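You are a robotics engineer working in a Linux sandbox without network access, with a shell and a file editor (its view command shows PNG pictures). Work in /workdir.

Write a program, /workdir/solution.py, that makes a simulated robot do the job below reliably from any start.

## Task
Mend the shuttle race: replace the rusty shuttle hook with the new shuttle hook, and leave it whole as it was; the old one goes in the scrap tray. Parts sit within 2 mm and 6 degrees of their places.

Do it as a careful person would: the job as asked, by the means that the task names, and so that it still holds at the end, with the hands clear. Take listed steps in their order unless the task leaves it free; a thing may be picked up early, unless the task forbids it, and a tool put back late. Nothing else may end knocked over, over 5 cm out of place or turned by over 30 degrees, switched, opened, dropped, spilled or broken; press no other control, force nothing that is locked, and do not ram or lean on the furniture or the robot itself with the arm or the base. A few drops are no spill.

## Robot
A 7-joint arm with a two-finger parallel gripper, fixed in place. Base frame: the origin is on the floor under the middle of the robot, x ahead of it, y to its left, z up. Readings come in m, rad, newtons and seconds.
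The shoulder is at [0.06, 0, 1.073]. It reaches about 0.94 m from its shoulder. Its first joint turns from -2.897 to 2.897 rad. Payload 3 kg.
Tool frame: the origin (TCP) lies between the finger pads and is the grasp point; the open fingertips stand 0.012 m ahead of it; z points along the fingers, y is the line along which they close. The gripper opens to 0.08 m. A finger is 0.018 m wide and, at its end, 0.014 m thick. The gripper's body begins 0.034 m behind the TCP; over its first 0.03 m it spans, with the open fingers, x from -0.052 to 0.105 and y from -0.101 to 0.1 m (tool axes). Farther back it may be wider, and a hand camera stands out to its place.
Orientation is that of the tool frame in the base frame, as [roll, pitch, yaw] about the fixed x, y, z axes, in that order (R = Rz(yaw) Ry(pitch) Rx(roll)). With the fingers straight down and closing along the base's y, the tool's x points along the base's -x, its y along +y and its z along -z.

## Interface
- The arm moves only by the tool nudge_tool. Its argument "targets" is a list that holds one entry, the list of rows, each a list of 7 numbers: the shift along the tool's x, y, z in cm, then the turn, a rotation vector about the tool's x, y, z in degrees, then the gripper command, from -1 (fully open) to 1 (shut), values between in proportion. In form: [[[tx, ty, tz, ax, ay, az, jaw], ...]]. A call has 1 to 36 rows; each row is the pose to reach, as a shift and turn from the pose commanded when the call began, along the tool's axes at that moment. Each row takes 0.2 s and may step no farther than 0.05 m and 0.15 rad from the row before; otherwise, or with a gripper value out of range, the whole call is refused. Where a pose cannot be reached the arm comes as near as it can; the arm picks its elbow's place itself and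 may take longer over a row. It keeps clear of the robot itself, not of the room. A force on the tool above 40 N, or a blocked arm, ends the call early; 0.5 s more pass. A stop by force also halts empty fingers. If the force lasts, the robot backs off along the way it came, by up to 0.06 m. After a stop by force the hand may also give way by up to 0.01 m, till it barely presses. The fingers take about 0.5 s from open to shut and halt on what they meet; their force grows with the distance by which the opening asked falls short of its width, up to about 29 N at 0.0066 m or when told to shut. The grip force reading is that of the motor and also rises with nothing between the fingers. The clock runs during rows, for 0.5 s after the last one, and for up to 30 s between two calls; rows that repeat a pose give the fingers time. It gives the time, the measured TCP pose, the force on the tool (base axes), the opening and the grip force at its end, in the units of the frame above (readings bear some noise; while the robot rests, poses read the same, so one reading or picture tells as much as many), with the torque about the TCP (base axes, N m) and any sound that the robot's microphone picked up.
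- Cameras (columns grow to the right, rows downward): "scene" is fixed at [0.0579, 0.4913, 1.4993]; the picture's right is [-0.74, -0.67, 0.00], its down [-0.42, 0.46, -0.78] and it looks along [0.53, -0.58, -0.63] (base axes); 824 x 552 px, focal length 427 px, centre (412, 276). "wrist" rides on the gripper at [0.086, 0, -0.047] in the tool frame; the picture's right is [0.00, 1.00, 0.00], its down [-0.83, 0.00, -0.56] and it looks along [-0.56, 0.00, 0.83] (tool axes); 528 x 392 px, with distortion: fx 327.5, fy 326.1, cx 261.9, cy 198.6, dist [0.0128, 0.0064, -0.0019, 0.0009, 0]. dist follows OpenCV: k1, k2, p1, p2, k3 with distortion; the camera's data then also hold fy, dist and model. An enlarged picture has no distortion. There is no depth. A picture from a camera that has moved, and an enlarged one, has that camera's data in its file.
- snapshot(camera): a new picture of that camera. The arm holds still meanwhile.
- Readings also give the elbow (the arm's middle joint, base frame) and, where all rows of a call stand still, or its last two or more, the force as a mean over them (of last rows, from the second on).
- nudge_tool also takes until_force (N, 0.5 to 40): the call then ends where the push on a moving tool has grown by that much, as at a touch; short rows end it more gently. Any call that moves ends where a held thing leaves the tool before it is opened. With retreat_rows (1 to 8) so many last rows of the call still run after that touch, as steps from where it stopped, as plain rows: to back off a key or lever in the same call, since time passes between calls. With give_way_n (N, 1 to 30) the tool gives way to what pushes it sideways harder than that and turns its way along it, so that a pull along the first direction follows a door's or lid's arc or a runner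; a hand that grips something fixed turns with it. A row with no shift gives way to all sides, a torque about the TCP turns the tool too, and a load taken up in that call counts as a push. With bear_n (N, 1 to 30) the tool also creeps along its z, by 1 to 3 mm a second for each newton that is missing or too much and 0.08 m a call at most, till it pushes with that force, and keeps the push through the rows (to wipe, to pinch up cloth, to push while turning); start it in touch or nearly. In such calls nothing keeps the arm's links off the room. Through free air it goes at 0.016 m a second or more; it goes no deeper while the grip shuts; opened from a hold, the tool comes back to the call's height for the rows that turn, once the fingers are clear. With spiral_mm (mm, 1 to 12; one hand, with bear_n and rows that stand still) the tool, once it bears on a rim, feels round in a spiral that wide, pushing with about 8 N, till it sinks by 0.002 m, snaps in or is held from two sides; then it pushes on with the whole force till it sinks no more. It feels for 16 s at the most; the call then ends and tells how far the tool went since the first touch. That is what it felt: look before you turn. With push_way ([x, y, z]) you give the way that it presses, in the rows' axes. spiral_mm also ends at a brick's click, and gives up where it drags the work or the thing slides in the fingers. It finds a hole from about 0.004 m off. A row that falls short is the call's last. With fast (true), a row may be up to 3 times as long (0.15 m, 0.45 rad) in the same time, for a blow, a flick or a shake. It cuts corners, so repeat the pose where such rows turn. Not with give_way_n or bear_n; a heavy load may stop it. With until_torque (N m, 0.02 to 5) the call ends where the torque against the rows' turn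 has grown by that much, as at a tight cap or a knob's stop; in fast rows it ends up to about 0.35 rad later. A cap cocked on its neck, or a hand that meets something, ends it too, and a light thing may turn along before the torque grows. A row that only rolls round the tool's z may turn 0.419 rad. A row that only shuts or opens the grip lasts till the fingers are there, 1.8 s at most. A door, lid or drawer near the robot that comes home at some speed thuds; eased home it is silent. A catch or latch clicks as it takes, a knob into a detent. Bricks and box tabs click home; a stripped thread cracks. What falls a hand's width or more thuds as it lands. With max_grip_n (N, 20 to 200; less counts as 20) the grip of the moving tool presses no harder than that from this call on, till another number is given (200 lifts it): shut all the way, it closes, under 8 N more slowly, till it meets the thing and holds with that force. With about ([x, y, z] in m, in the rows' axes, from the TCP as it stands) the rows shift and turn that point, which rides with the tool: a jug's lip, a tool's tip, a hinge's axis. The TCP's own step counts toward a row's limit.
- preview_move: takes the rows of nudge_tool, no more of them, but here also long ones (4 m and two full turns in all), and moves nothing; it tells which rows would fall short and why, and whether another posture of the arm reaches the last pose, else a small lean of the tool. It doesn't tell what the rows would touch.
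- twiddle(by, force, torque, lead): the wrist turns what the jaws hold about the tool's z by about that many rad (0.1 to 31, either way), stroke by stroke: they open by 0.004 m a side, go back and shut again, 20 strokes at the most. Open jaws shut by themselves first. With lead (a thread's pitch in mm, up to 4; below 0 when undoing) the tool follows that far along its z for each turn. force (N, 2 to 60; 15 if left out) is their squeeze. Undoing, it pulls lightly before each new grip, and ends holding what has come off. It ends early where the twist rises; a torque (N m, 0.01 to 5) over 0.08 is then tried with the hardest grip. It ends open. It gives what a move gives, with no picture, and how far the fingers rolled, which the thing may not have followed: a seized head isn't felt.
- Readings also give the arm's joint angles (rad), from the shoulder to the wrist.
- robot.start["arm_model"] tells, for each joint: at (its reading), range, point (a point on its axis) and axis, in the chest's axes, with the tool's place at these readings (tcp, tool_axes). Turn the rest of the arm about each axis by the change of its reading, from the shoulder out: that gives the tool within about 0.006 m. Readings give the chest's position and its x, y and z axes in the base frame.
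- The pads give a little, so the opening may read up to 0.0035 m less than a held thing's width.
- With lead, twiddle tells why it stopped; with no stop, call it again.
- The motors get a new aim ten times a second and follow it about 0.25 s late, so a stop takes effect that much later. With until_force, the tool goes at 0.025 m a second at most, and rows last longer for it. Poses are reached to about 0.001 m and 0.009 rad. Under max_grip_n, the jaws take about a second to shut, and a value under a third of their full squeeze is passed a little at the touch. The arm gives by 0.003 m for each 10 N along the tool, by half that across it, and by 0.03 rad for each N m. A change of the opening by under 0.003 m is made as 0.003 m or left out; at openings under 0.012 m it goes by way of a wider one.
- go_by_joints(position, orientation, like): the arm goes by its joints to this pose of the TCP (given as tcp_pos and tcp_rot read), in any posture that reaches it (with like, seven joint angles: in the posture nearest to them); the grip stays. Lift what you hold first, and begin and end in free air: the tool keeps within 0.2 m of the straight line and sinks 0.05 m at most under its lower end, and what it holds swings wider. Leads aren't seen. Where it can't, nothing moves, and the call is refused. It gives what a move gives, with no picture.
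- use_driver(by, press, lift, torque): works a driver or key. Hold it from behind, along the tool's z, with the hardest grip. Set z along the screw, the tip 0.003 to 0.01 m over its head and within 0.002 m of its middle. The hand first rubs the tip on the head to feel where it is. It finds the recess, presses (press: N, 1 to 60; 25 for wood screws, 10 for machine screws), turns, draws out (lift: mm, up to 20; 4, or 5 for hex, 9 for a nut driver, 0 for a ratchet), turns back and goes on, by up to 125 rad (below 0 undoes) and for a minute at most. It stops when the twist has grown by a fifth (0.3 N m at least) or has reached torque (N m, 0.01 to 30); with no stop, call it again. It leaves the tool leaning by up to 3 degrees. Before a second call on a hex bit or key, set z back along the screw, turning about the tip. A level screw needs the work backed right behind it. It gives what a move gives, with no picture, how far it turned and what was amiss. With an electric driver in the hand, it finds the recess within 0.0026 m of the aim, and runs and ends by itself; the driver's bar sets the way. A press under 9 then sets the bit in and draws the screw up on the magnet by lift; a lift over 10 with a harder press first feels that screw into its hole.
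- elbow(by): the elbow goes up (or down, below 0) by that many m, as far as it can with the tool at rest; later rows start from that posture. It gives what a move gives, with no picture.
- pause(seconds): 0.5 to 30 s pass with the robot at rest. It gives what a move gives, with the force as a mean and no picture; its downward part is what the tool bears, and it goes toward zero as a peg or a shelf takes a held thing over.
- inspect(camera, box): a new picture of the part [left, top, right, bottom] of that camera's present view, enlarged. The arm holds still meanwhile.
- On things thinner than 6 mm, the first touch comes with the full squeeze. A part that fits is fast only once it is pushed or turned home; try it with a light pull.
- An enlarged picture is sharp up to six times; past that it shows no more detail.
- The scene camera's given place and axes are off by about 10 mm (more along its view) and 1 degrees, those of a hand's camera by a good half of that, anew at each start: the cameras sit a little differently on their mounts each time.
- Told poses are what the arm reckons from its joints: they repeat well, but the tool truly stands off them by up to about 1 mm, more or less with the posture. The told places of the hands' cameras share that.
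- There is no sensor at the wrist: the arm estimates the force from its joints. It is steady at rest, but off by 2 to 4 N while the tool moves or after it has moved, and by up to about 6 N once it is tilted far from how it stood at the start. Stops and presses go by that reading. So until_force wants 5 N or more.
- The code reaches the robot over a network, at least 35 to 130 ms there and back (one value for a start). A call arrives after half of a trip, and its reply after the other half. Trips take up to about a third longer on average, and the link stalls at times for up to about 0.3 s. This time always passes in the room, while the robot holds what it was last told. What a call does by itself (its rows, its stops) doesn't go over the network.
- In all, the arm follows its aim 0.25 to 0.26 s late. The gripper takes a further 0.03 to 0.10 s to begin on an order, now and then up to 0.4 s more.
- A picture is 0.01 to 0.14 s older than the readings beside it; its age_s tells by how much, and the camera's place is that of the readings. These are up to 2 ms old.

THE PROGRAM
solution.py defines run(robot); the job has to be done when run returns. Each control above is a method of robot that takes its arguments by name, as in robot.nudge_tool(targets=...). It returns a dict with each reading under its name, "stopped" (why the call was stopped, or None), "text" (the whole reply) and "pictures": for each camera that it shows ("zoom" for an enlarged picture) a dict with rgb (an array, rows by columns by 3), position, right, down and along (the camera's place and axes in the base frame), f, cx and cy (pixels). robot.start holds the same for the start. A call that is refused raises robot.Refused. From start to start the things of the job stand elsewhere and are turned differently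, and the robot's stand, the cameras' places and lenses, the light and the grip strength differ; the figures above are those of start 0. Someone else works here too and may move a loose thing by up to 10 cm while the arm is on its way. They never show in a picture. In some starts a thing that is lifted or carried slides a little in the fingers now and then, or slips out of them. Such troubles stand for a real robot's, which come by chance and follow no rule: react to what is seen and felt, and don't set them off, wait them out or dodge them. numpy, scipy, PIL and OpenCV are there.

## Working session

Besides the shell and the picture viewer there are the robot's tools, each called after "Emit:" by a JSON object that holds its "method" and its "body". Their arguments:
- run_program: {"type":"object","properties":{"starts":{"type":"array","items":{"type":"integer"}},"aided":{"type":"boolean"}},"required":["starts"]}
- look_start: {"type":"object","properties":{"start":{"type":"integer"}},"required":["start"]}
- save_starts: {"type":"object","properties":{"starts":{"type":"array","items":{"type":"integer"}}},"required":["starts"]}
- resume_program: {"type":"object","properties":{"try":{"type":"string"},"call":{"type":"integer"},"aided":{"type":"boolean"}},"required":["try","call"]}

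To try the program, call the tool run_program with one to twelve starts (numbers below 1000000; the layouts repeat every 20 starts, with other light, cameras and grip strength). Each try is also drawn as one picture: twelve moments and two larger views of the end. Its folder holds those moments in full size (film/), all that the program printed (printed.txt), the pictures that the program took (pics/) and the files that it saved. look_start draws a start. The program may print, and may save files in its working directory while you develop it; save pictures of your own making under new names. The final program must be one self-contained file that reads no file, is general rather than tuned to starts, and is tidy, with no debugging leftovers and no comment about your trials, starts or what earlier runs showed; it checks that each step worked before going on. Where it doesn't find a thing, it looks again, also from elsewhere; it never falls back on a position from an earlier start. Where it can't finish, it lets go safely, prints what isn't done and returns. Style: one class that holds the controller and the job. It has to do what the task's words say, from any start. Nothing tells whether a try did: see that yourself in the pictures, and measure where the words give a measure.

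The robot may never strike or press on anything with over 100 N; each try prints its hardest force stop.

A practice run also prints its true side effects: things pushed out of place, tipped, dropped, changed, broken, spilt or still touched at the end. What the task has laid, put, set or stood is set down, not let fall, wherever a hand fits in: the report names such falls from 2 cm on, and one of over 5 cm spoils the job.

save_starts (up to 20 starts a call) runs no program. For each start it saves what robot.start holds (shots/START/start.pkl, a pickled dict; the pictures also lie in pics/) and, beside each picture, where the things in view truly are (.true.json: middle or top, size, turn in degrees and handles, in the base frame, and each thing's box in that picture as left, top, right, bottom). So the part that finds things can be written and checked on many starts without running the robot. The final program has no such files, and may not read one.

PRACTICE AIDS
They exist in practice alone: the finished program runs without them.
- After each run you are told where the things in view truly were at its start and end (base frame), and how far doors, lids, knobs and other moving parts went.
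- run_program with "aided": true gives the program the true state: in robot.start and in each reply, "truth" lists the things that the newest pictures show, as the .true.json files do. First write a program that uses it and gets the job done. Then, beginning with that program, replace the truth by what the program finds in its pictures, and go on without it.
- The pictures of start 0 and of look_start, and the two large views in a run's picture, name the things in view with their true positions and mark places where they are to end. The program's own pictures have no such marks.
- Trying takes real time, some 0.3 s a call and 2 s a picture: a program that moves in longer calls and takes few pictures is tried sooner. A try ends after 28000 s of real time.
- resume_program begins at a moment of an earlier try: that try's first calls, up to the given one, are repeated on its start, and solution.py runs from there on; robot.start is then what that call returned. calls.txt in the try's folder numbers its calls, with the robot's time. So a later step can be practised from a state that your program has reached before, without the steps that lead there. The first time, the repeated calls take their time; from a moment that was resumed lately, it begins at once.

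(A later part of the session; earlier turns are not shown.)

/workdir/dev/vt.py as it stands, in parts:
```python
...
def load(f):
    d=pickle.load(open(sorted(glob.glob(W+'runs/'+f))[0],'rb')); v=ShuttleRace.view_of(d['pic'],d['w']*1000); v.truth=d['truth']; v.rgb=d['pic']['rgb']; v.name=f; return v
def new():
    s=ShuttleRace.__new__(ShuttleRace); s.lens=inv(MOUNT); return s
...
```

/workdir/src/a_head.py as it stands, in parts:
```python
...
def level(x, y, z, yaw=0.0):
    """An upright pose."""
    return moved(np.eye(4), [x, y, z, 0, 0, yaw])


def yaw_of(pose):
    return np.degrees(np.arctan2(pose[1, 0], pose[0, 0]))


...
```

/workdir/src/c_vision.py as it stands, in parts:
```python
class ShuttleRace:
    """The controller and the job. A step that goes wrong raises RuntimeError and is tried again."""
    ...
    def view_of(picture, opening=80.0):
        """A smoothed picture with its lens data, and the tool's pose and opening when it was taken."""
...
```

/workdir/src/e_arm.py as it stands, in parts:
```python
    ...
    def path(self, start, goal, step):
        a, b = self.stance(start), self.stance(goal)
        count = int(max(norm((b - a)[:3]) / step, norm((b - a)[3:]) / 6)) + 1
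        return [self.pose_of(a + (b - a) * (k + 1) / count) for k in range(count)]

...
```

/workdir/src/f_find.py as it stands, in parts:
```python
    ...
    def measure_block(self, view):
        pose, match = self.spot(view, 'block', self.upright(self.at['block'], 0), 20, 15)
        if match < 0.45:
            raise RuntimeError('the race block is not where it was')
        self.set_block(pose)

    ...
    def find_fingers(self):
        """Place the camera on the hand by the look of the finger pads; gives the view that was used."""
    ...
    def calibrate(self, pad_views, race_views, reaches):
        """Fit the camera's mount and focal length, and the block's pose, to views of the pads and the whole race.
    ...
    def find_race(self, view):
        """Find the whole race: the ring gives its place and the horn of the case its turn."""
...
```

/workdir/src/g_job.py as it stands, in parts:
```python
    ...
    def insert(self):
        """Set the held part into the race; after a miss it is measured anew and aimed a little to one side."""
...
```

Emit:
{"method": "run_program", "body": {"starts": [5000,5001,5002,5003,5004,5005,5006,5007,5008,5009,5010,5011], "aided": false}}

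```text
start 5000: the program ran to its end; ended at 342 s after 257 calls; force stops 0; side effects: none; picture: runs/057_start5000/film.png
truly, at the start (base frame, m): race block middle [0.713, 0.443, 0.804], turned 73.0 degrees; new shuttle hook middle [0.785, 0.524, 0.784], turned 152.0 degrees; race ring middle [0.713, 0.443, 0.816], turned 73.0 degrees; bobbin case middle [0.701, 0.446, 0.823], turned 73.0 degrees; race scrap top [0.636, 0.325, 0.781], turned -72.0 degrees
truly, at the end (base frame, m): race block middle [0.714, 0.443, 0.804], turned 74.0 degrees; new shuttle hook middle [0.71, 0.444, 0.82], turned 73.0 degrees; race ring middle [0.714, 0.443, 0.816], turned 74.0 degrees; bobbin case middle [0.702, 0.447, 0.823], turned 73.0 degrees; rusty shuttle hook middle [0.63, 0.325, 0.788], turned 73.0 degrees; race scrap top [0.636, 0.325, 0.781], turned -73.0 degrees; scrap tray middle [0.636, 0.325, 0.787], turned -73.0 degrees; thread spool middle [0.502, 0.511, 0.809], turned -133.0 degrees; thread spool middle [0.536, 0.544, 0.809], turned 179.0 degrees; thread spool middle [0.57, 0.578, 0.809], turned -27.0 degrees; thread spool middle [0.434, 0.511, 0.809], turned -54.0 degrees; thread spool middle [0.468, 0.544, 0.809], turned 144.0 degrees; thread spool middle [0.502, 0.578, 0.809], turned -172.0 degrees; spool rack middle [0.502, 0.544, 0.798], turned -135.0 degrees; thread spool middle [0.536, 0.612, 0.809], turned 90.0 degrees; lid middle [0.35, 0.59, 0.844], turned -135.0 degrees
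The new hook is in, the race is whole again and the rusty hook lies in the scrap tray.

start 5001: the program ran to its end; ended at 253 s after 196 calls; force stops 0; side effects: none; picture: runs/057_start5001/film.png
truly, at the start (base frame, m): race block middle [0.093, 0.782, 0.804], turned 59.0 degrees; new shuttle hook middle [0.093, 0.669, 0.784], turned 36.0 degrees; race ring middle [0.093, 0.782, 0.816], turned 59.0 degrees; bobbin case middle [0.082, 0.788, 0.823], turned 59.0 degrees; rusty shuttle hook middle [0.089, 0.784, 0.82], turned 59.0 degrees; race scrap top [0.06, 0.583, 0.781], turned 90.0 degrees; lid middle [-0.22, 0.565, 0.844], turned -90.0 degrees; thread spool middle [-0.104, 0.568, 0.809], turned -9.0 degrees; small jar middle [-0.22, 0.565, 0.811], turned -90.0 degrees; thread spool middle [-0.104, 0.616, 0.809], turned -171.0 degrees; thread spool middle [-0.056, 0.616, 0.809], turned -88.0 degrees
truly, at the end (base frame, m): race block middle [0.093, 0.782, 0.804], turned 59.0 degrees; new shuttle hook middle [0.089, 0.783, 0.82], turned 59.0 degrees; race ring middle [0.093, 0.782, 0.816], turned 58.0 degrees; bobbin case middle [0.082, 0.788, 0.823], turned 59.0 degrees; rusty shuttle hook middle [0.055, 0.582, 0.788], turned 59.0 degrees; race scrap top [0.06, 0.583, 0.781], turned 90.0 degrees; scrap tray middle [0.06, 0.583, 0.787], turned 90.0 degrees; thread spool middle [-0.056, 0.616, 0.809], turned -88.0 degrees; thread spool middle [-0.056, 0.664, 0.809], turned -136.0 degrees; thread spool middle [-0.056, 0.712, 0.809], turned 18.0 degrees; thread spool middle [-0.104, 0.568, 0.809], turned -9.0 degrees; thread spool middle [-0.104, 0.616, 0.809], turned -171.0 degrees; thread spool middle [-0.104,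 0.664, 0.809], turned -127.0 degrees; spool rack middle [-0.08, 0.64, 0.798], turned -90.0 degrees; thread spool middle [-0.104, 0.712, 0.809], turned 135.0 degrees; lid middle [-0.22, 0.565, 0.844], turned -90.0 degrees
The new hook is in, the race is whole again and the rusty hook lies in the scrap tray.

start 5002: the program ran to its end; ended at 574 s after 322 calls; force stops 0; side effects: none; picture: runs/057_start5002/film.png
truly, at the start (base frame, m): race block middle [0.023, 0.701, 0.804], turned 99.0 degrees; new shuttle hook middle [0.018, 0.822, 0.784], turned -125.0 degrees; race ring middle [0.023, 0.701, 0.816], turned 99.0 degrees; bobbin case middle [0.011, 0.699, 0.823], turned 99.0 degrees; rusty shuttle hook middle [0.019, 0.7, 0.82], turned 99.0 degrees; race scrap top [0.069, 0.567, 0.781], turned 148.0 degrees; thread spool middle [-0.154, 0.568, 0.809], turned -9.0 degrees; thread spool middle [-0.106, 0.616, 0.809], turned -88.0 degrees; thread spool middle [-0.154, 0.616, 0.809], turned -171.0 degrees; scrap tray middle [0.069, 0.567, 0.787], turned 148.0 degrees; thread spool middle [-0.106, 0.664, 0.809], turned -136.0 degrees; lid middle [-0.27, 0.565, 0.844], turned -90.0 degrees; thread spool middle [-0.154, 0.664, 0.809], turned -127.0 degrees; spool rack middle [-0.13, 0.64, 0.798], turned -90.0 degrees; thread spool middle [-0.106, 0.712, 0.809], turned 18.0 degrees; small jar middle [-0.27, 0.565, 0.811], turned -90.0 degrees
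truly, at the end (base frame, m): race block middle [0.023, 0.699, 0.804], turned 100.0 degrees; new shuttle hook middle [0.019, 0.698, 0.82], turned 98.0 degrees; race ring middle [0.023, 0.699, 0.816], turned 96.0 degrees; bobbin case middle [0.011, 0.697, 0.823], turned 100.0 degrees; rusty shuttle hook middle [0.065, 0.565, 0.788], turned 111.0 degrees; race scrap top [0.072, 0.567, 0.781], turned 146.0 degrees; scrap tray middle [0.072, 0.567, 0.787], turned 146.0 degrees; thread spool middle [-0.106, 0.616, 0.809], turned -88.0 degrees; thread spool middle [-0.106, 0.664, 0.809], turned -136.0 degrees; thread spool middle [-0.154, 0.568, 0.809], turned -9.0 degrees; thread spool middle [-0.154, 0.616, 0.809], turned -171.0 degrees; thread spool middle [-0.106, 0.712, 0.809], turned 18.0 degrees; thread spool middle [-0.154, 0.664, 0.809], turned -127.0 degrees; spool rack middle [-0.13, 0.64, 0.798], turned -90.0 degrees; thread spool middle [-0.154, 0.712, 0.809], turned 135.0 degrees; lid middle [-0.27, 0.565, 0.844], turned -90.0 degrees
Setback: the rusty hook slipped out of the fingers.
Setback: the rusty hook is not where it was.
Setback: the rusty hook is not where it was.
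Setback: the race ring slipped out of the fingers.
The new hook is in, the race is whole again and the rusty hook lies in the scrap tray.

start 5003: the program ran to its end; ended at 281 s after 212 calls; force stops 0; side effects: none; picture: runs/057_start5003/film.png
truly, at the start (base frame, m): race block middle [0.186, 0.732, 0.804], turned 56.0 degrees; new shuttle hook middle [0.233, 0.495, 0.784], turned -91.0 degrees; race ring middle [0.186, 0.732, 0.816], turned 56.0 degrees; bobbin case middle [0.175, 0.739, 0.823], turned 56.0 degrees; rusty shuttle hook middle [0.182, 0.734, 0.82], turned 56.0 degrees; race scrap top [0.177, 0.569, 0.781], turned 0.0 degrees
truly, at the end (base frame, m): race block middle [0.186, 0.732, 0.804], turned 56.0 degrees; new shuttle hook middle [0.182, 0.733, 0.82], turned 60.0 degrees; race ring middle [0.186, 0.732, 0.816], turned 56.0 degrees; bobbin case middle [0.175, 0.738, 0.823], turned 57.0 degrees; rusty shuttle hook middle [0.172, 0.572, 0.788], turned 56.0 degrees; race scrap top [0.177, 0.569, 0.781], turned 0.0 degrees; scrap tray middle [0.177, 0.569, 0.787], turned 0.0 degrees; thread spool middle [-0.006, 0.566, 0.809], turned -88.0 degrees; thread spool middle [-0.006, 0.614, 0.809], turned -136.0 degrees; thread spool middle [-0.054, 0.518, 0.809], turned -9.0 degrees; thread spool middle [-0.054, 0.566, 0.809], turned -171.0 degrees; thread spool middle [-0.006, 0.662, 0.809], turned 18.0 degrees; thread spool middle [-0.054, 0.614, 0.809], turned -127.0 degrees; spool rack middle [-0.03, 0.59, 0.798], turned -90.0 degrees; thread spool middle [-0.054, 0.662, 0.809], turned 135.0 degrees; button middle [-0.142, 0.621, 0.777], turned -76.0 degrees
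Setback: the fingers missed the new hook.
The new hook is in, the race is whole again and the rusty hook lies in the scrap tray.

start 5004: the program ran to its end; ended at 243 s after 192 calls; force stops 0; side effects: none; picture: runs/057_start5004/film.png
truly, at the start (base frame, m): race block middle [0.165, 0.789, 0.804], turned 111.0 degrees; new shuttle hook middle [0.219, 0.667, 0.784], turned -26.0 degrees; race ring middle [0.165, 0.789, 0.816], turned 111.0 degrees; bobbin case middle [0.153, 0.785, 0.823], turned 111.0 degrees; rusty shuttle hook middle [0.161, 0.787, 0.82], turned 111.0 degrees; race scrap top [0.11, 0.633, 0.781], turned 90.0 degrees; scrap tray middle [0.11, 0.633, 0.787], turned 90.0 degrees; thread spool middle [-0.054, 0.618, 0.809], turned -9.0 degrees; thread spool middle [-0.006, 0.666, 0.809], turned -88.0 degrees; thread spool middle [-0.054, 0.666, 0.809], turned -171.0 degrees
truly, at the end (base frame, m): race block middle [0.165, 0.789, 0.804], turned 111.0 degrees; new shuttle hook middle [0.16, 0.787, 0.82], turned 112.0 degrees; race ring middle [0.165, 0.789, 0.816], turned 111.0 degrees; bobbin case middle [0.153, 0.784, 0.823], turned 112.0 degrees; rusty shuttle hook middle [0.104, 0.627, 0.788], turned 111.0 degrees; race scrap top [0.11, 0.633, 0.781], turned 90.0 degrees; scrap tray middle [0.11, 0.633, 0.787], turned 90.0 degrees; thread spool middle [-0.006, 0.666, 0.809], turned -88.0 degrees; thread spool middle [-0.006, 0.714, 0.809], turned -136.0 degrees; thread spool middle [-0.054, 0.618, 0.809], turned -9.0 degrees; thread spool middle [-0.054, 0.666, 0.809], turned -171.0 degrees; thread spool middle [-0.006, 0.762, 0.809], turned 18.0 degrees; thread spool middle [-0.054, 0.714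, 0.809], turned -127.0 degrees; spool rack middle [-0.03, 0.69, 0.798], turned -90.0 degrees; thread spool middle [-0.054, 0.762, 0.809], turned 135.0 degrees; button middle [-0.144, 0.687, 0.777], turned -87.0 degrees
The new hook is in, the race is whole again and the rusty hook lies in the scrap tray.

start 5005: the program ran to its end; ended at 272 s after 210 calls; force stops 0; side effects: none; picture: runs/057_start5005/film.png
truly, at the start (base frame, m): race block middle [0.105, 0.801, 0.804], turned 96.0 degrees; new shuttle hook middle [0.064, 0.67, 0.784], turned 61.0 degrees; race ring middle [0.105, 0.801, 0.816], turned 96.0 degrees; bobbin case middle [0.092, 0.8, 0.823], turned 96.0 degrees; rusty shuttle hook middle [0.101, 0.801, 0.82], turned 96.0 degrees; race scrap top [0.101, 0.567, 0.781], turned -170.0 degrees; thread spool middle [-0.056, 0.616, 0.809], turned -88.0 degrees; thread spool middle [-0.104, 0.568, 0.809], turned -9.0 degrees; scrap tray middle [0.101, 0.567, 0.787], turned -170.0 degrees; thread spool middle [-0.104, 0.616, 0.809], turned -171.0 degrees; thread spool middle [-0.056, 0.664, 0.809], turned -136.0 degrees; thread spool middle [-0.104, 0.664, 0.809], turned -127.0 degrees; spool rack middle [-0.08, 0.64, 0.798], turned -90.0 degrees; thread spool middle [-0.056, 0.712, 0.809], turned 18.0 degrees; lid middle [-0.22, 0.565, 0.844], turned -90.0 degrees; thread spool middle [-0.104, 0.712, 0.809], turned 135.0 degrees
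truly, at the end (base frame, m): race block middle [0.105, 0.801, 0.804], turned 96.0 degrees; new shuttle hook middle [0.1, 0.8, 0.82], turned 97.0 degrees; race ring middle [0.105, 0.801, 0.816], turned 96.0 degrees; bobbin case middle [0.093, 0.799, 0.823], turned 99.0 degrees; rusty shuttle hook middle [0.096, 0.564, 0.788], turned 97.0 degrees; race scrap top [0.101, 0.567, 0.781], turned -170.0 degrees; scrap tray middle [0.101, 0.567, 0.787], turned -170.0 degrees; thread spool middle [-0.056, 0.616, 0.809], turned -88.0 degrees; thread spool middle [-0.056, 0.664, 0.809], turned -136.0 degrees; thread spool middle [-0.104, 0.568, 0.809], turned -9.0 degrees; thread spool middle [-0.104, 0.616, 0.809], turned -171.0 degrees; thread spool middle [-0.056, 0.712, 0.809], turned 18.0 degrees; thread spool middle [-0.104, 0.664, 0.809], turned -127.0 degrees; spool rack middle [-0.08, 0.64, 0.798], turned -90.0 degrees; thread spool middle [-0.104, 0.712, 0.809], turned 135.0 degrees; lid middle [-0.22, 0.565, 0.844], turned -90.0 degrees
Setback: the new hook is not where it was.
The new hook is in, the race is whole again and the rusty hook lies in the scrap tray.

start 5006: the program ran to its end; ended at 246 s after 201 calls; force stops 0; side effects: none; picture: runs/057_start5006/film.png
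truly, at the start (base frame, m): race block middle [0.006, 0.767, 0.804], turned 100.0 degrees; new shuttle hook middle [0.09, 0.544, 0.784], turned 151.0 degrees; race ring middle [0.006, 0.767, 0.816], turned 100.0 degrees; bobbin case middle [-0.006, 0.765, 0.823], turned 100.0 degrees; rusty shuttle hook middle [0.002, 0.766, 0.82], turned 100.0 degrees; race scrap top [-0.006, 0.612, 0.781], turned 123.0 degrees; scrap tray middle [-0.006, 0.612, 0.787], turned 123.0 degrees
truly, at the end (base frame, m): race block middle [0.006, 0.767, 0.804], turned 100.0 degrees; new shuttle hook middle [0.002, 0.766, 0.82], turned 101.0 degrees; race ring middle [0.006, 0.767, 0.816], turned 100.0 degrees; bobbin case middle [-0.006, 0.765, 0.823], turned 101.0 degrees; rusty shuttle hook middle [-0.012, 0.61, 0.788], turned 99.0 degrees; race scrap top [-0.006, 0.612, 0.781], turned 123.0 degrees; scrap tray middle [-0.006, 0.612, 0.787], turned 123.0 degrees; thread spool middle [-0.156, 0.616, 0.809], turned -88.0 degrees; thread spool middle [-0.156, 0.664, 0.809], turned -136.0 degrees; thread spool middle [-0.156, 0.712, 0.809], turned 18.0 degrees; thread spool middle [-0.204, 0.568, 0.809], turned -9.0 degrees; thread spool middle [-0.204, 0.616, 0.809], turned -171.0 degrees; thread spool middle [-0.204, 0.664, 0.809], turned -127.0 degrees; spool rack middle [-0.18, 0.64, 0.798], turned -90.0 degrees; thread spool middle [-0.204, 0.712, 0.809], turned 135.0 degrees; tailor's chalk middle [-0.169, 0.83, 0.778], turned -70.0 degrees
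The new hook is in, the race is whole again and the rusty hook lies in the scrap tray.

start 5007: the program ran to its end; ended at 309 s after 242 calls; force stops 0; side effects: none; picture: runs/057_start5007/film.png
truly, at the start (base frame, m): race block middle [0.192, 0.776, 0.804], turned 86.0 degrees; new shuttle hook middle [0.281, 0.676, 0.784], turned -54.0 degrees; race ring middle [0.192, 0.776, 0.816], turned 86.0 degrees; bobbin case middle [0.179, 0.777, 0.823], turned 86.0 degrees; race scrap top [0.177, 0.651, 0.781], turned 158.0 degrees; scrap tray middle [0.177, 0.651, 0.787], turned 158.0 degrees; thread spool middle [0.044, 0.666, 0.809], turned -88.0 degrees; thread spool middle [-0.004, 0.618, 0.809], turned -9.0 degrees; thread spool middle [-0.004, 0.666, 0.809], turned -171.0 degrees; thread spool middle [0.044, 0.714, 0.809], turned -136.0 degrees; spool rack middle [0.02, 0.69, 0.798], turned -90.0 degrees; thread spool middle [-0.004, 0.714, 0.809], turned -127.0 degrees; lid middle [-0.12, 0.615, 0.844], turned -90.0 degrees; thread spool middle [0.044, 0.762, 0.809], turned 18.0 degrees
truly, at the end (base frame, m): race block middle [0.192, 0.776, 0.804], turned 86.0 degrees; new shuttle hook middle [0.187, 0.776, 0.82], turned 86.0 degrees; race ring middle [0.192, 0.776, 0.816], turned 86.0 degrees; bobbin case middle [0.179, 0.777, 0.823], turned 85.0 degrees; rusty shuttle hook middle [0.17, 0.652, 0.788], turned 76.0 degrees; race scrap top [0.177, 0.651, 0.781], turned 158.0 degrees; scrap tray middle [0.177, 0.651, 0.787], turned 158.0 degrees; thread spool middle [0.044, 0.666, 0.809], turned -88.0 degrees; thread spool middle [0.044, 0.714, 0.809], turned -136.0 degrees; thread spool middle [-0.004, 0.618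, 0.809], turned -9.0 degrees; thread spool middle [-0.004, 0.666, 0.809], turned -171.0 degrees; thread spool middle [0.044, 0.762, 0.809], turned 18.0 degrees; thread spool middle [-0.004, 0.714, 0.809], turned -127.0 degrees; spool rack middle [0.02, 0.69, 0.798], turned -90.0 degrees; thread spool middle [-0.004, 0.762, 0.809], turned 135.0 degrees; lid middle [-0.12, 0.615, 0.844], turned -90.0 degrees
Setback: the bobbin slipped out of the fingers.
The new hook is in, the race is whole again and the rusty hook lies in the scrap tray.

start 5008: the program ran to its end; ended at 288 s after 204 calls; force stops 0; side effects: none; picture: runs/057_start5008/film.png
truly, at the start (base frame, m): race block middle [0.595, 0.455, 0.804], turned 41.0 degrees; new shuttle hook middle [0.53, 0.348, 0.784], turned 120.0 degrees; race ring middle [0.595, 0.455, 0.816], turned 41.0 degrees; bobbin case middle [0.587, 0.464, 0.823], turned 41.0 degrees; rusty shuttle hook middle [0.592, 0.458, 0.82], turned 41.0 degrees; race scrap top [0.464, 0.265, 0.781], turned 39.0 degrees; scrap tray middle [0.464, 0.265, 0.787], turned 39.0 degrees; thread spool middle [0.361, 0.44, 0.809], turned -133.0 degrees; thread spool middle [0.394, 0.474, 0.809], turned 179.0 degrees; thread spool middle [0.428, 0.508, 0.809], turned -27.0 degrees; thread spool middle [0.327, 0.474, 0.809], turned 144.0 degrees; thread spool middle [0.293, 0.44, 0.809], turned -54.0 degrees; thread spool middle [0.361, 0.508, 0.809], turned -172.0 degrees; spool rack middle [0.361, 0.474, 0.798], turned -135.0 degrees; thread spool middle [0.394, 0.542, 0.809], turned 90.0 degrees; lid middle [0.208, 0.52, 0.844], turned -135.0 degrees
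truly, at the end (base frame, m): race block middle [0.595, 0.455, 0.804], turned 41.0 degrees; new shuttle hook middle [0.592, 0.458, 0.82], turned 42.0 degrees; race ring middle [0.595, 0.455, 0.816], turned 42.0 degrees; bobbin case middle [0.587, 0.464, 0.823], turned 42.0 degrees; rusty shuttle hook middle [0.459, 0.267, 0.788], turned 43.0 degrees; race scrap top [0.464, 0.265, 0.781], turned 39.0 degrees; scrap tray middle [0.464, 0.265, 0.787], turned 39.0 degrees; thread spool middle [0.361, 0.44, 0.809], turned -133.0 degrees; thread spool middle [0.394, 0.474, 0.809], turned 179.0 degrees; thread spool middle [0.428, 0.508, 0.809], turned -27.0 degrees; thread spool middle [0.293, 0.44, 0.809], turned -54.0 degrees; thread spool middle [0.327, 0.474, 0.809], turned 144.0 degrees; thread spool middle [0.361, 0.508, 0.809], turned -172.0 degrees; spool rack middle [0.361, 0.474, 0.798], turned -135.0 degrees; thread spool middle [0.394, 0.542, 0.809], turned 90.0 degrees; lid middle [0.208, 0.52, 0.844], turned -135.0 degrees
Setback: the race ring slipped out of the fingers.
The new hook is in, the race is whole again and the rusty hook lies in the scrap tray.

start 5009: the program ran to its end; ended at 259 s after 219 calls; force stops 0; side effects: none; picture: runs/057_start5009/film.png
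truly, at the start (base frame, m): race block middle [0.179, 0.781, 0.804], turned 111.0 degrees; new shuttle hook middle [0.213, 0.649, 0.784], turned 177.0 degrees; race ring middle [0.179, 0.781, 0.816], turned 111.0 degrees; bobbin case middle [0.168, 0.776, 0.823], turned 111.0 degrees; rusty shuttle hook middle [0.176, 0.779, 0.82], turned 111.0 degrees; race scrap top [0.11, 0.583, 0.781], turned 90.0 degrees; lid middle [-0.17, 0.565, 0.844], turned -90.0 degrees; small jar middle [-0.17, 0.565, 0.811], turned -90.0 degrees; thread spool middle [-0.054, 0.568, 0.809], turned -9.0 degrees; thread spool middle [-0.054, 0.616, 0.809], turned -171.0 degrees; thread spool middle [-0.006, 0.616, 0.809], turned -88.0 degrees; button middle [-0.18, 0.638, 0.777], turned -40.0 degrees; button middle [-0.144, 0.637, 0.777], turned -87.0 degrees
truly, at the end (base frame, m): race block middle [0.179, 0.781, 0.804], turned 111.0 degrees; new shuttle hook middle [0.175, 0.779, 0.82], turned 112.0 degrees; race ring middle [0.179, 0.781, 0.816], turned 111.0 degrees; bobbin case middle [0.168, 0.776, 0.823], turned 113.0 degrees; rusty shuttle hook middle [0.106, 0.581, 0.788], turned 112.0 degrees; race scrap top [0.11, 0.583, 0.781], turned 90.0 degrees; scrap tray middle [0.11, 0.583, 0.787], turned 90.0 degrees; thread spool middle [-0.006, 0.616, 0.809], turned -88.0 degrees; thread spool middle [-0.006, 0.664, 0.809], turned -136.0 degrees; thread spool middle [-0.054, 0.568, 0.809], turned -9.0 degrees; thread spool middle [-0.006, 0.712, 0.809], turned 18.0 degrees; thread spool middle [-0.054, 0.616, 0.809], turned -171.0 degrees; thread spool middle [-0.054, 0.664, 0.809], turned -127.0 degrees; spool rack middle [-0.03, 0.64, 0.798], turned -90.0 degrees; thread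 spool middle [-0.054, 0.712, 0.809], turned 135.0 degrees; lid middle [-0.17, 0.565, 0.844], turned -90.0 degrees
The new hook is in, the race is whole again and the rusty hook lies in the scrap tray.

start 5010: the program ran to its end; ended at 259 s after 198 calls; force stops 0; side effects: none; picture: runs/057_start5010/film.png
truly, at the start (base frame, m): race block middle [0.118, 0.777, 0.804], turned 128.0 degrees; new shuttle hook middle [0.16, 0.593, 0.784], turned -98.0 degrees; race ring middle [0.118, 0.777, 0.816], turned 128.0 degrees; bobbin case middle [0.108, 0.769, 0.823], turned 128.0 degrees; rusty shuttle hook middle [0.115, 0.774, 0.82], turned 128.0 degrees; race scrap top [0.06, 0.583, 0.781], turned 90.0 degrees; lid middle [-0.22, 0.565, 0.844], turned -90.0 degrees; thread spool middle [-0.104, 0.568, 0.809], turned -9.0 degrees; thread spool middle [-0.104, 0.616, 0.809], turned -171.0 degrees; thread spool middle [-0.056, 0.616, 0.809], turned -88.0 degrees; small jar middle [-0.22, 0.565, 0.811], turned -90.0 degrees; thread spool middle [-0.104, 0.664, 0.809], turned -127.0 degrees; thread spool middle [-0.056, 0.664, 0.809], turned -136.0 degrees; scrap tray middle [0.06, 0.583, 0.787], turned 90.0 degrees; spool rack middle [-0.08, 0.64, 0.798], turned -90.0 degrees; button middle [-0.194, 0.637, 0.777], turned -87.0 degrees
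truly, at the end (base frame, m): race block middle [0.118, 0.777, 0.804], turned 128.0 degrees; new shuttle hook middle [0.115, 0.775, 0.82], turned 129.0 degrees; race ring middle [0.118, 0.777, 0.816], turned 128.0 degrees; bobbin case middle [0.108, 0.769, 0.823], turned 129.0 degrees; rusty shuttle hook middle [0.056, 0.58, 0.788], turned 128.0 degrees; race scrap top [0.06, 0.583, 0.781], turned 90.0 degrees; scrap tray middle [0.06, 0.583, 0.787], turned 90.0 degrees; thread spool middle [-0.056, 0.616, 0.809], turned -88.0 degrees; thread spool middle [-0.056, 0.664, 0.809], turned -136.0 degrees; thread spool middle [-0.104, 0.568, 0.809], turned -9.0 degrees; thread spool middle [-0.056, 0.712, 0.809], turned 18.0 degrees; thread spool middle [-0.104, 0.616, 0.809], turned -171.0 degrees; thread spool middle [-0.104, 0.664, 0.809], turned -127.0 degrees; spool rack middle [-0.08, 0.64, 0.798], turned -90.0 degrees; thread spool middle [-0.104, 0.712, 0.809], turned 135.0 degrees; lid middle [-0.22, 0.565, 0.844], turned -90.0 degrees
The new hook is in, the race is whole again and the rusty hook lies in the scrap tray.

start 5011: the program ran to its end; ended at 302 s after 222 calls; force stops 0; side effects: none; picture: runs/057_start5011/film.png
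truly, at the start (base frame, m): race block middle [0.118, 0.701, 0.804], turned 93.0 degrees; new shuttle hook middle [0.253, 0.655, 0.784], turned -87.0 degrees; race ring middle [0.118, 0.701, 0.816], turned 93.0 degrees; bobbin case middle [0.106, 0.7, 0.823], turned 93.0 degrees; rusty shuttle hook middle [0.114, 0.7, 0.82], turned 93.0 degrees; race scrap top [0.151, 0.547, 0.781], turned -30.0 degrees; thread spool middle [-0.006, 0.566, 0.809], turned -88.0 degrees; thread spool middle [-0.006, 0.614, 0.809], turned -136.0 degrees; thread spool middle [-0.054, 0.566, 0.809], turned -171.0 degrees; thread spool middle [-0.054, 0.518, 0.809], turned -9.0 degrees; thread spool middle [-0.006, 0.662, 0.809], turned 18.0 degrees; scrap tray middle [0.151, 0.547, 0.787], turned -30.0 degrees; thread spool middle [-0.054, 0.614, 0.809], turned -127.0 degrees; thread spool middle [-0.054, 0.662, 0.809], turned 135.0 degrees; spool rack middle [-0.03, 0.59, 0.798], turned -90.0 degrees; lid middle [-0.17, 0.515, 0.844], turned -90.0 degrees
truly, at the end (base frame, m): race block middle [0.118, 0.7, 0.804], turned 93.0 degrees; new shuttle hook middle [0.114, 0.7, 0.82], turned 95.0 degrees; race ring middle [0.118, 0.7, 0.816], turned 93.0 degrees; bobbin case middle [0.106, 0.7, 0.823], turned 94.0 degrees; rusty shuttle hook middle [0.145, 0.545, 0.788], turned 93.0 degrees; race scrap top [0.151, 0.547, 0.781], turned -30.0 degrees; scrap tray middle [0.151, 0.547, 0.787], turned -30.0 degrees; thread spool middle [-0.006, 0.566, 0.809], turned -88.0 degrees; thread spool middle [-0.006, 0.614, 0.809], turned -136.0 degrees; thread spool middle [-0.054, 0.518, 0.809], turned -9.0 degrees; thread spool middle [-0.006, 0.662, 0.809], turned 18.0 degrees; thread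 spool middle [-0.054, 0.566, 0.809], turned -171.0 degrees; thread spool middle [-0.054, 0.614, 0.809], turned -127.0 degrees; spool rack middle [-0.03, 0.59, 0.798], turned -90.0 degrees; thread spool middle [-0.054, 0.662, 0.809], turned 135.0 degrees; lid middle [-0.17, 0.515, 0.844], turned -90.0 degrees
The new hook is in, the race is whole again and the rusty hook lies in the scrap tray.
```

View /workdir/runs/057_start5002/film.png

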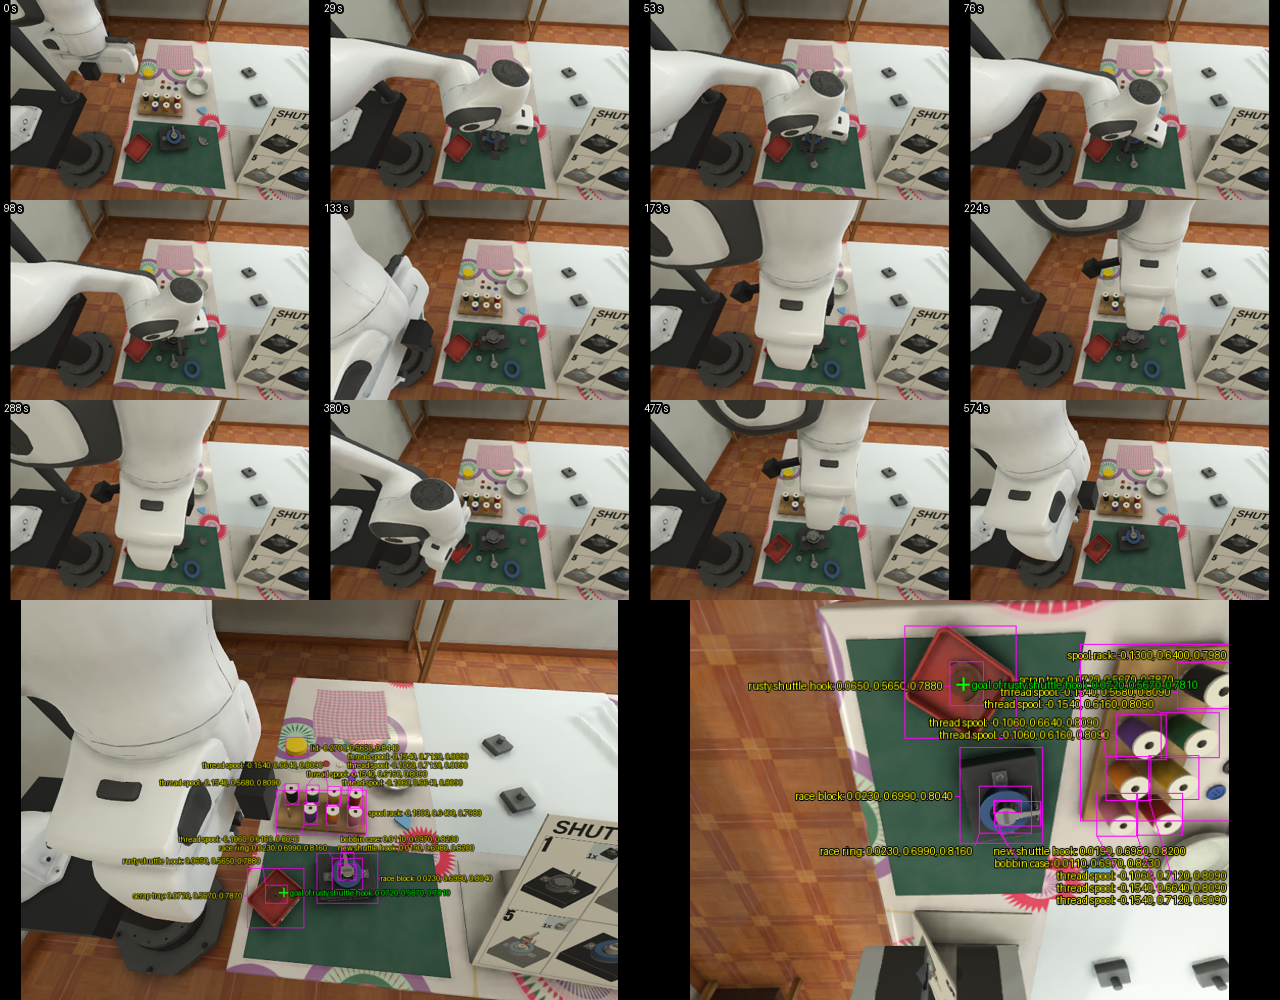

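```bash
cd /workdir; cat runs/057_start5002/printed.txt; ls runs/057_start5002/pics | tail -5; head -c 600 runs/057_start5002/calls.txt; python3 - <<'EOF'
import glob, numpy as np
from PIL import Image, ImageDraw
rows=[]
for d in sorted(glob.glob('/workdir/runs/057_*')):
    p=sorted(glob.glob(d+'/pics/*zoom*.png'))
    rows.append((d[-4:],p))
W,H=330,245
im=Image.new('RGB',(W*4,H*3))
for k,(n,p) in enumerate(rows):
    a=Image.open(p[-1]).convert('RGB').resize((W,H)); ImageDraw.Draw(a).text((4,4),n,fill=(255,255,0)); im.paste(a,(k%4*W,k//4*H))
im.save('/workdir/dev/a.png')
EOF
```

```text
Setback: the rusty hook slipped out of the fingers.
Setback: the rusty hook is not where it was.
Setback: the rusty hook is not where it was.
Setback: the race ring slipped out of the fingers.
The new hook is in, the race is whole again and the rusty hook lies in the scrap tray.
349_zoom.png
351_zoom.json
351_zoom.png
357_zoom.json
357_zoom.png
1 1.0 s nudge_tool
2 4.6 s nudge_tool
3 6.0 s nudge_tool
4 6.0 s inspect
5 7.5 s nudge_tool
6 8.3 s nudge_tool
7 8.3 s inspect
8 9.3 s nudge_tool
9 9.4 s inspect
10 10.6 s nudge_tool
11 10.6 s inspect
12 12.0 s nudge_tool
13 12.1 s inspect
14 13.7 s nudge_tool
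15 13.7 s inspect
16 24.1 s nudge_tool
17 24.1 s inspect
18 25.7 s nudge_tool
19 25.8 s inspect
20 26.7 s nudge_tool
21 26.8 s inspect
22 27.8 s nudge_tool
23 27.8 s inspect
24 29.5 s nudge_tool
25 29.5 s inspect
26 31.6 s nudge_tool
27 32.8 s nudge_tool
28 34.3 s nudge_tool
29 35.9 s nudge_tool
30 36.0 s inspect
31 37.8 s nudge_tool
32 
```

View /workdir/dev/a.png

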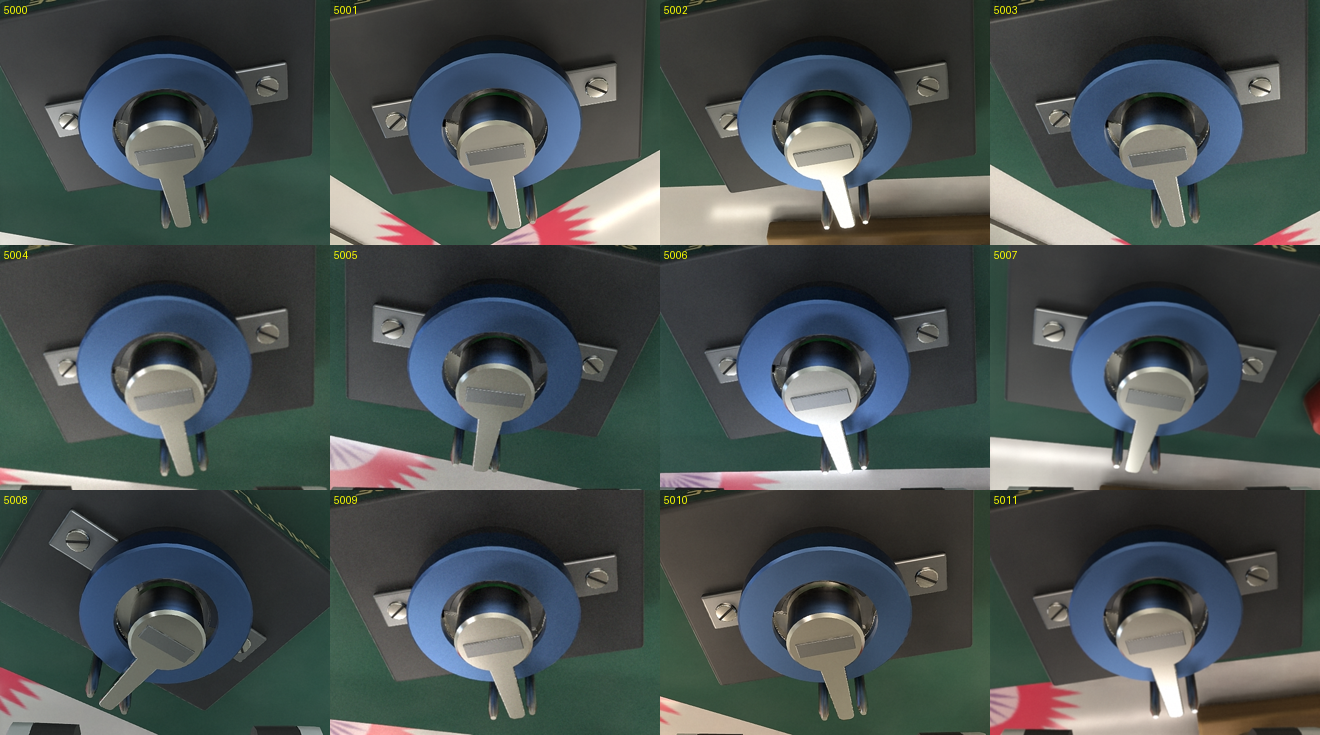

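```bash
cd /workdir; awk '$1>=84 && $1<=165 {printf "%s:%s:%s ", $1,$2,substr($4,1,3)}' runs/057_start5002/calls.txt; echo; ls runs/057_start5002/pics/*zoom.png | xargs -n1 basename | tr '\n' ' '; python3 - <<'EOF'
import glob, numpy as np
from PIL import Image, ImageDraw
p=sorted(glob.glob('/workdir/runs/057_start5002/pics/*zoom*.png'))
p=[x for x in p if 98<=int(x.split('/')[-1][:3])<=185][:30]
W,H=264,196
im=Image.new('RGB',(W*6,H*5))
for k,x in enumerate(p):
    a=Image.open(x).convert('RGB').resize((W,H)); ImageDraw.Draw(a).text((4,4),x.split('/')[-1][:3],fill=(255,255,0)); im.paste(a,(k%6*W,k//6*H))
im.save('/workdir/dev/a.png')
EOF
```

```text
84:98.5:nud 85:100.6:nud 86:100.6:ins 87:102.4:nud 88:103.7:nud 89:105.2:nud 90:106.7:nud 91:108.1:nud 92:112.3:nud 93:112.3:ins 94:114.8:nud 95:114.8:ins 96:119.4:nud 97:119.4:ins 98:120.3:ins 99:132.8:nud 100:132.8:ins 101:133.7:ins 102:146.9:nud 103:146.9:ins 104:153.1:nud 105:155.1:nud 106:155.2:ins 107:156.6:nud 108:156.6:ins 109:160.3:nud 110:160.4:ins 111:161.3:ins 112:172.5:nud 113:172.6:ins 114:173.5:ins 115:184.8:nud 116:184.8:ins 117:185.7:ins 118:198.4:nud 119:198.4:ins 120:199.3:ins 121:210.7:nud 122:210.7:ins 123:211.6:ins 124:224.0:nud 125:224.1:ins 126:225.0:ins 127:236.9:nud 128:237.0:ins 129:237.9:ins 130:254.1:nud 131:256.3:nud 132:256.3:ins 133:262.9:nud 134:268.2:nud 135:270.2:nud 136:270.3:ins 137:271.7:nud 138:271.8:ins 139:275.7:nud 140:275.7:ins 141:276.7:ins 142:288.4:nud 143:288.4:ins 144:289.3:ins 145:300.8:nud 146:300.9:ins 147:301.7:ins 148:314.1:nud 149:314.1:ins 150:315.1:ins 151:326.8:nud 152:326.9:ins 153:327.7:ins 154:341.2:nud 155:341.3:ins 156:348.8:nud 157:348.9:ins 158:355.5:nud 159:356.7:nud 160:358.2:nud 161:360.1:nud 162:360.2:ins 163:362.0:nud 164:364.5:nud 165:365.3:nud 
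005_zoom.png 008_zoom.png 010_zoom.png 012_zoom.png 015_zoom.png 017_zoom.png 020_zoom.png 022_zoom.png 024_zoom.png 026_zoom.png 029_zoom.png 035_zoom.png 039_zoom.png 048_zoom.png 050_zoom.png 056_zoom.png 062_zoom.png 071_zoom.png 073_zoom.png 079_zoom.png 085_zoom.png 094_zoom.png 096_zoom.png 102_zoom.png 111_zoom.png 113_zoom.png 116_zoom.png 117_zoom.png 120_zoom.png 121_zoom.png 124_zoom.png 128_zoom.png 130_zoom.png 132_zoom.png 133_zoom.png 136_zoom.png 137_zoom.png 140_zoom.png 141_zoom.png 144_zoom.png 145_zoom.png 148_zoom.png 149_zoom.png 152_zoom.png 153_zoom.png 156_zoom.png 157_zoom.png 161_zoom.png 166_zoom.png 168_zoom.png 170_zoom.png 171_zoom.png 174_zoom.png 175_zoom.png 177_zoom.png 178_zoom.png 181_zoom.png 182_zoom.png 184_zoom.png 185_zoom.png 188_zoom.png 190_zoom.png 196_zoom.png 202_zoom.png 203_zoom.png 211_zoom.png 214_zoom.png 218_zoom.png 224_zoom.png 231_zoom.png 235_zoom.png 240_zoom.png 242_zoom.png 246_zoom.png 248_zoom.png 250_zoom.png 254_zoom.png 256_zoom.png 258_zoom.png 260_zoom.png 264_zoom.png 267_zoom.png 269_zoom.png 271_zoom.png 277_zoom.png 279_zoom.png 284_zoom.png 291_zoom.png 293_zoom.png 295_zoom.png 300_zoom.png 304_zoom.png 306_zoom.png 308_zoom.png 314_zoom.png 322_zoom.png 326_zoom.png 331_zoom.png 333_zoom.png 338_zoom.png 340_zoom.png 345_zoom.png 349_zoom.png 351_zoom.png 357_zoom.png 
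```

View /workdir/dev/a.png

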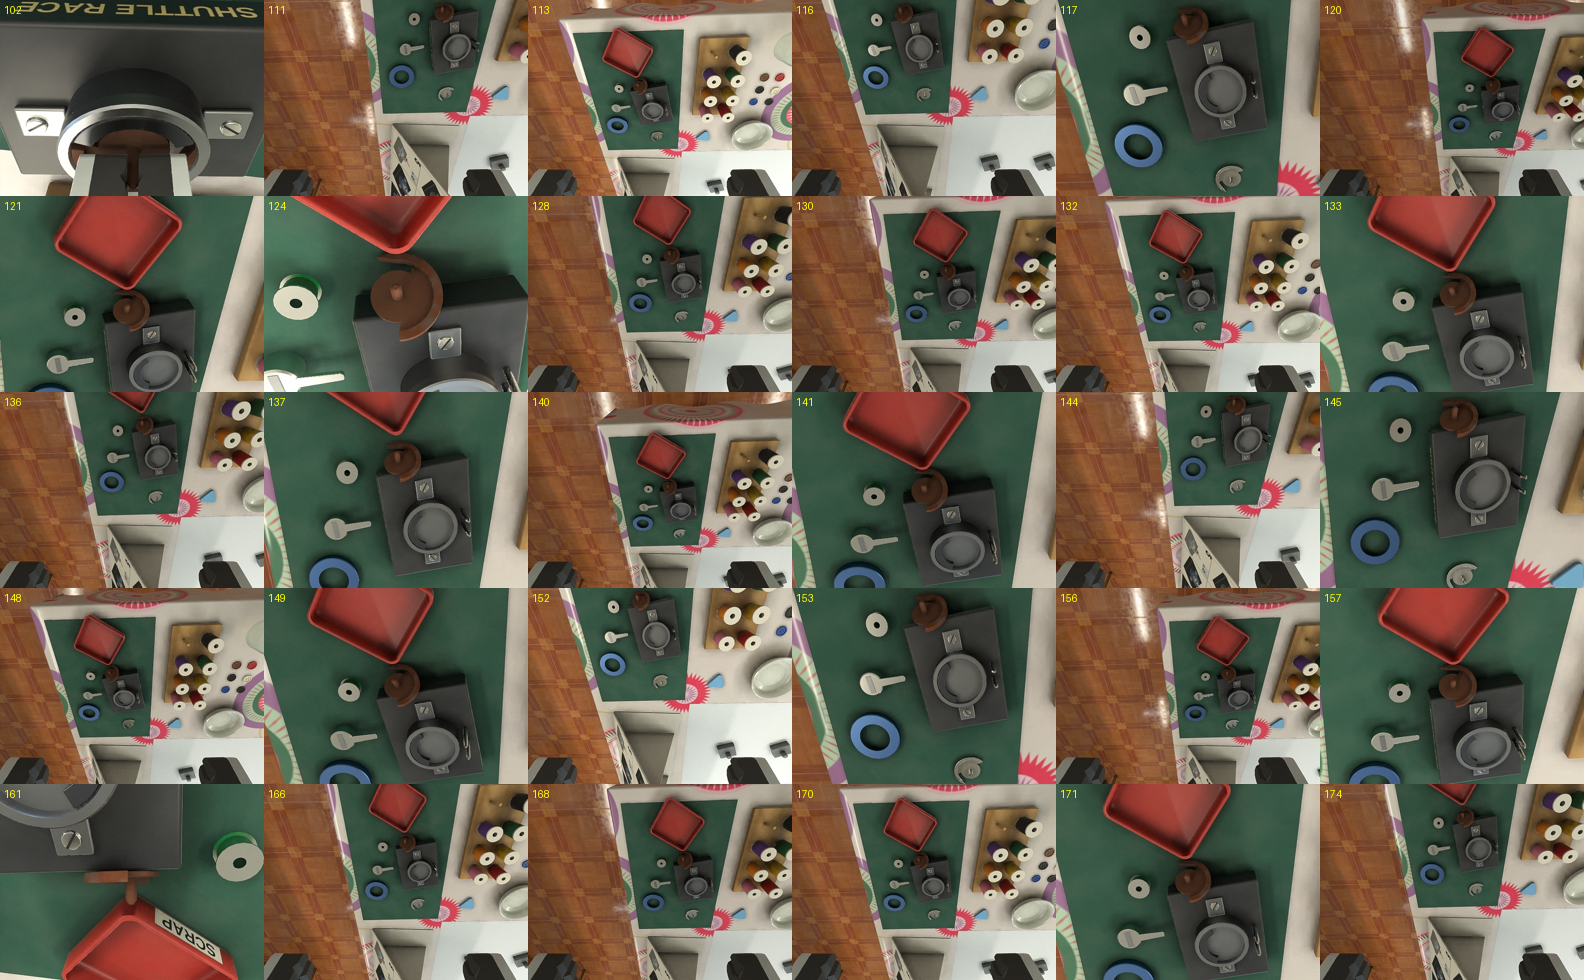

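```bash
cd /workdir; cat runs/057_start5002/pics/124_zoom.json | head -c 700; echo; cat dev/show.py | head -30; ls dev; nproc
```

```text
{"position": [0.0692, 0.5517, 0.9186], "right": [-0.9918, -0.0775, 0.1011], "down": [-0.0134, 0.8525, 0.5225], "along": [-0.1267, 0.5168, -0.8466], "f": 601.8, "cx": 303.3, "cy": 141.0, "age_s": 0.03}
import sys,json; sys.path.insert(0,'/workdir/dev')
from vt import *
def views(run):
    run=sorted(glob.glob(W+'runs/'+run))[0]
    d=pickle.load(open(run+'/meta.pkl','rb')); fs=sorted(glob.glob(run+'/pics/*_zoom.json')); out={}
    for r,f in zip(d['meta'],fs[-len(d['meta']):]):
        out[r['n']]=(r,f)
    return d,out
def get(out,n):
    r,f=out[n]; p=json.load(open(f)); p['rgb']=np.array(Image.open(f[:-4]+'png').convert('RGB'))
    v=ShuttleRace.view_of(p,r['opening']); v.rgb=p['rgb']; v.truth=r['truth']; v.rec=r; v.n=n
    s=new(); s.lens=r['lens']; s.table=r['table']; s.held=r['held']; s.grip=r['grip']; s.at=dict(r['at']); s.seated=list(r['seated']); s.tool=v.tool; s.opening=r['opening']
    return s,v
if __name__=='__main__':
    d,out=views(sys.argv[1]); ims=[]
    for a in sys.argv[2:]:
        raw=a.endswith('r'); s,v=get(out,int(a.rstrip('r')))
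        ims.append(draw(s,v,[] if raw else [(p,THINGS[n].outline) for n,p,m in v.rec['fits'] if m>0.05],1.0,a+' '+' '.join('%.2f'%m for n,p,m in v.rec['fits'][:4])))
    grid(ims,2 if len(ims)>1 else 1)
a.png
b.png
c1.py
c2.py
cal17.pkl
cal17b.pkl
drop.py
e0.py
e1.py
e10.py
e11.py
e12.py
e13.py
e2.py
e3.py
e4.py
e5.py
e6.py
e7.py
e8.py
e9.py
ed.py
ex.py
g1.py
g2.py
g3.py
g4.py
g5.py
g6.py
g7.py
g8.py
g9.py
geo.py
lib0.py
m1.py
m2.py
m3.py
m4.py
m5.py
mk.sh
mont.py
ov.py
ov0.jpg
ov1.jpg
ov2.jpg
ov3.jpg
ov4.jpg
par3.pkl
par7.pkl
q.py
res.py
show.py
src_039
src_045
src_056
sum.py
t1.py
t10.py
t11.py
t12.py
t13.py
t14.py
t15.py
t16.py
t17.py
t2.py
t20.py
t21.py
t3.py
t4.py
t5.py
t6.py
t7.py
t8.py
t9.py
tail.py
vt.py
win.py
2
```

```bash
cd /workdir; cat dev/vt.py | head -40; cat > dev/t22.py <<'EOF'
import sys,json,time; sys.path.insert(0,'/workdir/dev')
from vt import *
run=W+'runs/057_start5002/pics/'
def view(n,op=80.):
    p=json.load(open(run+'%03d_zoom.json'%n)); p['rgb']=np.array(Image.open(run+'%03d_zoom.png'%n).convert('RGB'))
    v=ShuttleRace.view_of(p,op); v.rgb=p['rgb']; return v
s=new(); s.table=780.; s.held=None; s.seated=['rusty hook','race ring','bobbin','bobbin case']
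narrow=view(5,13.); s.fingers=lambda *a:None; s.look=lambda *a:narrow; s.tool=narrow.tool
s.find_fingers(); vs=[view(n) for n in (8,10,12,15,17)]; s.mat=level(50,700,780); s.find_race(vs[0])
s.calibrate([narrow,vs[0]],vs[:4],(3,2,1.5,1,0.6,0.4,0.3)); cl=[view(n) for n in (20,22,24,26)]; s.measure_block(cl[-1]); s.calibrate([narrow,vs[0]],cl,(0.6,0.4,0.3,0.3))
print(s.at['block'][:3,3],yaw_of(s.at['block']))
pickle.dump((s.lens,s.table,s.at),open(W+'dev/cal5002.pkl','wb'))
EOF
python3 dev/t22.py
```

```text
import pickle,glob,sys,os,time
W='/workdir/'
def source(parts=None):
    return ''.join(open(f).read() for f in sorted(glob.glob(W+'src/*.py')))
exec(source())
from PIL import Image
np.set_printoptions(precision=2,suppress=True,linewidth=170)
def load(f):
    d=pickle.load(open(sorted(glob.glob(W+'runs/'+f))[0],'rb')); v=ShuttleRace.view_of(d['pic'],d['w']*1000); v.truth=d['truth']; v.rgb=d['pic']['rgb']; v.name=f; return v
def new():
    s=ShuttleRace.__new__(ShuttleRace); s.lens=inv(MOUNT); return s
def tpose(v,n,z=None):
    t=v.truth[n]; c=np.array(t['centre'])*1000; T=level(c[0],c[1],t['foot_top_z'][0]*1000 if z is None else z,t['yaw'])
    return T@level(0,-4.2 if 'hook' in n else -12.3 if 'case' in n else 0,0)
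def draw(s,v,items,k=1.0,text=''):
    im=cv2.resize(v.rgb,None,fx=k,fy=k,interpolation=cv2.INTER_CUBIC)
    for pose,o in items:
        sh=s.unhidden(v,pose,o)
        for (u,w),b in zip(s.pixels(v,s.to_camera(v,pose),o),sh):
            cv2.circle(im,(int(((u+.5)*k-.5)*16),int(((w+.5)*k-.5)*16)),12,(255,0,0) if b else (255,255,0),-1,cv2.LINE_AA,4)
    cv2.putText(im,text,(4,14),0,0.45,(255,255,0),1); return im
def grid(ims,cols,f='dev/a.png',w=None):
    H=max(i.shape[0] for i in ims); Wd=max(i.shape[1] for i in ims); out=[]
    for i in ims:
        c=np.zeros((H,Wd,3),np.uint8); c[:i.shape[0],:i.shape[1]]=i; out.append(c)
    while len(out)%cols: out.append(np.zeros_like(out[0]))
    im=Image.fromarray(np.vstack([np.hstack(out[i:i+cols]) for i in range(0,len(out),cols)]))
    if w: im=im.resize((w,im.height*w//im.width),Image.LANCZOS)
    im.save(W+f)
def xyz(T): return np.array([*T[:3,3],yaw_of(T)])
[ 24.53 700.06 777.2 ] 99.39491930091417
```

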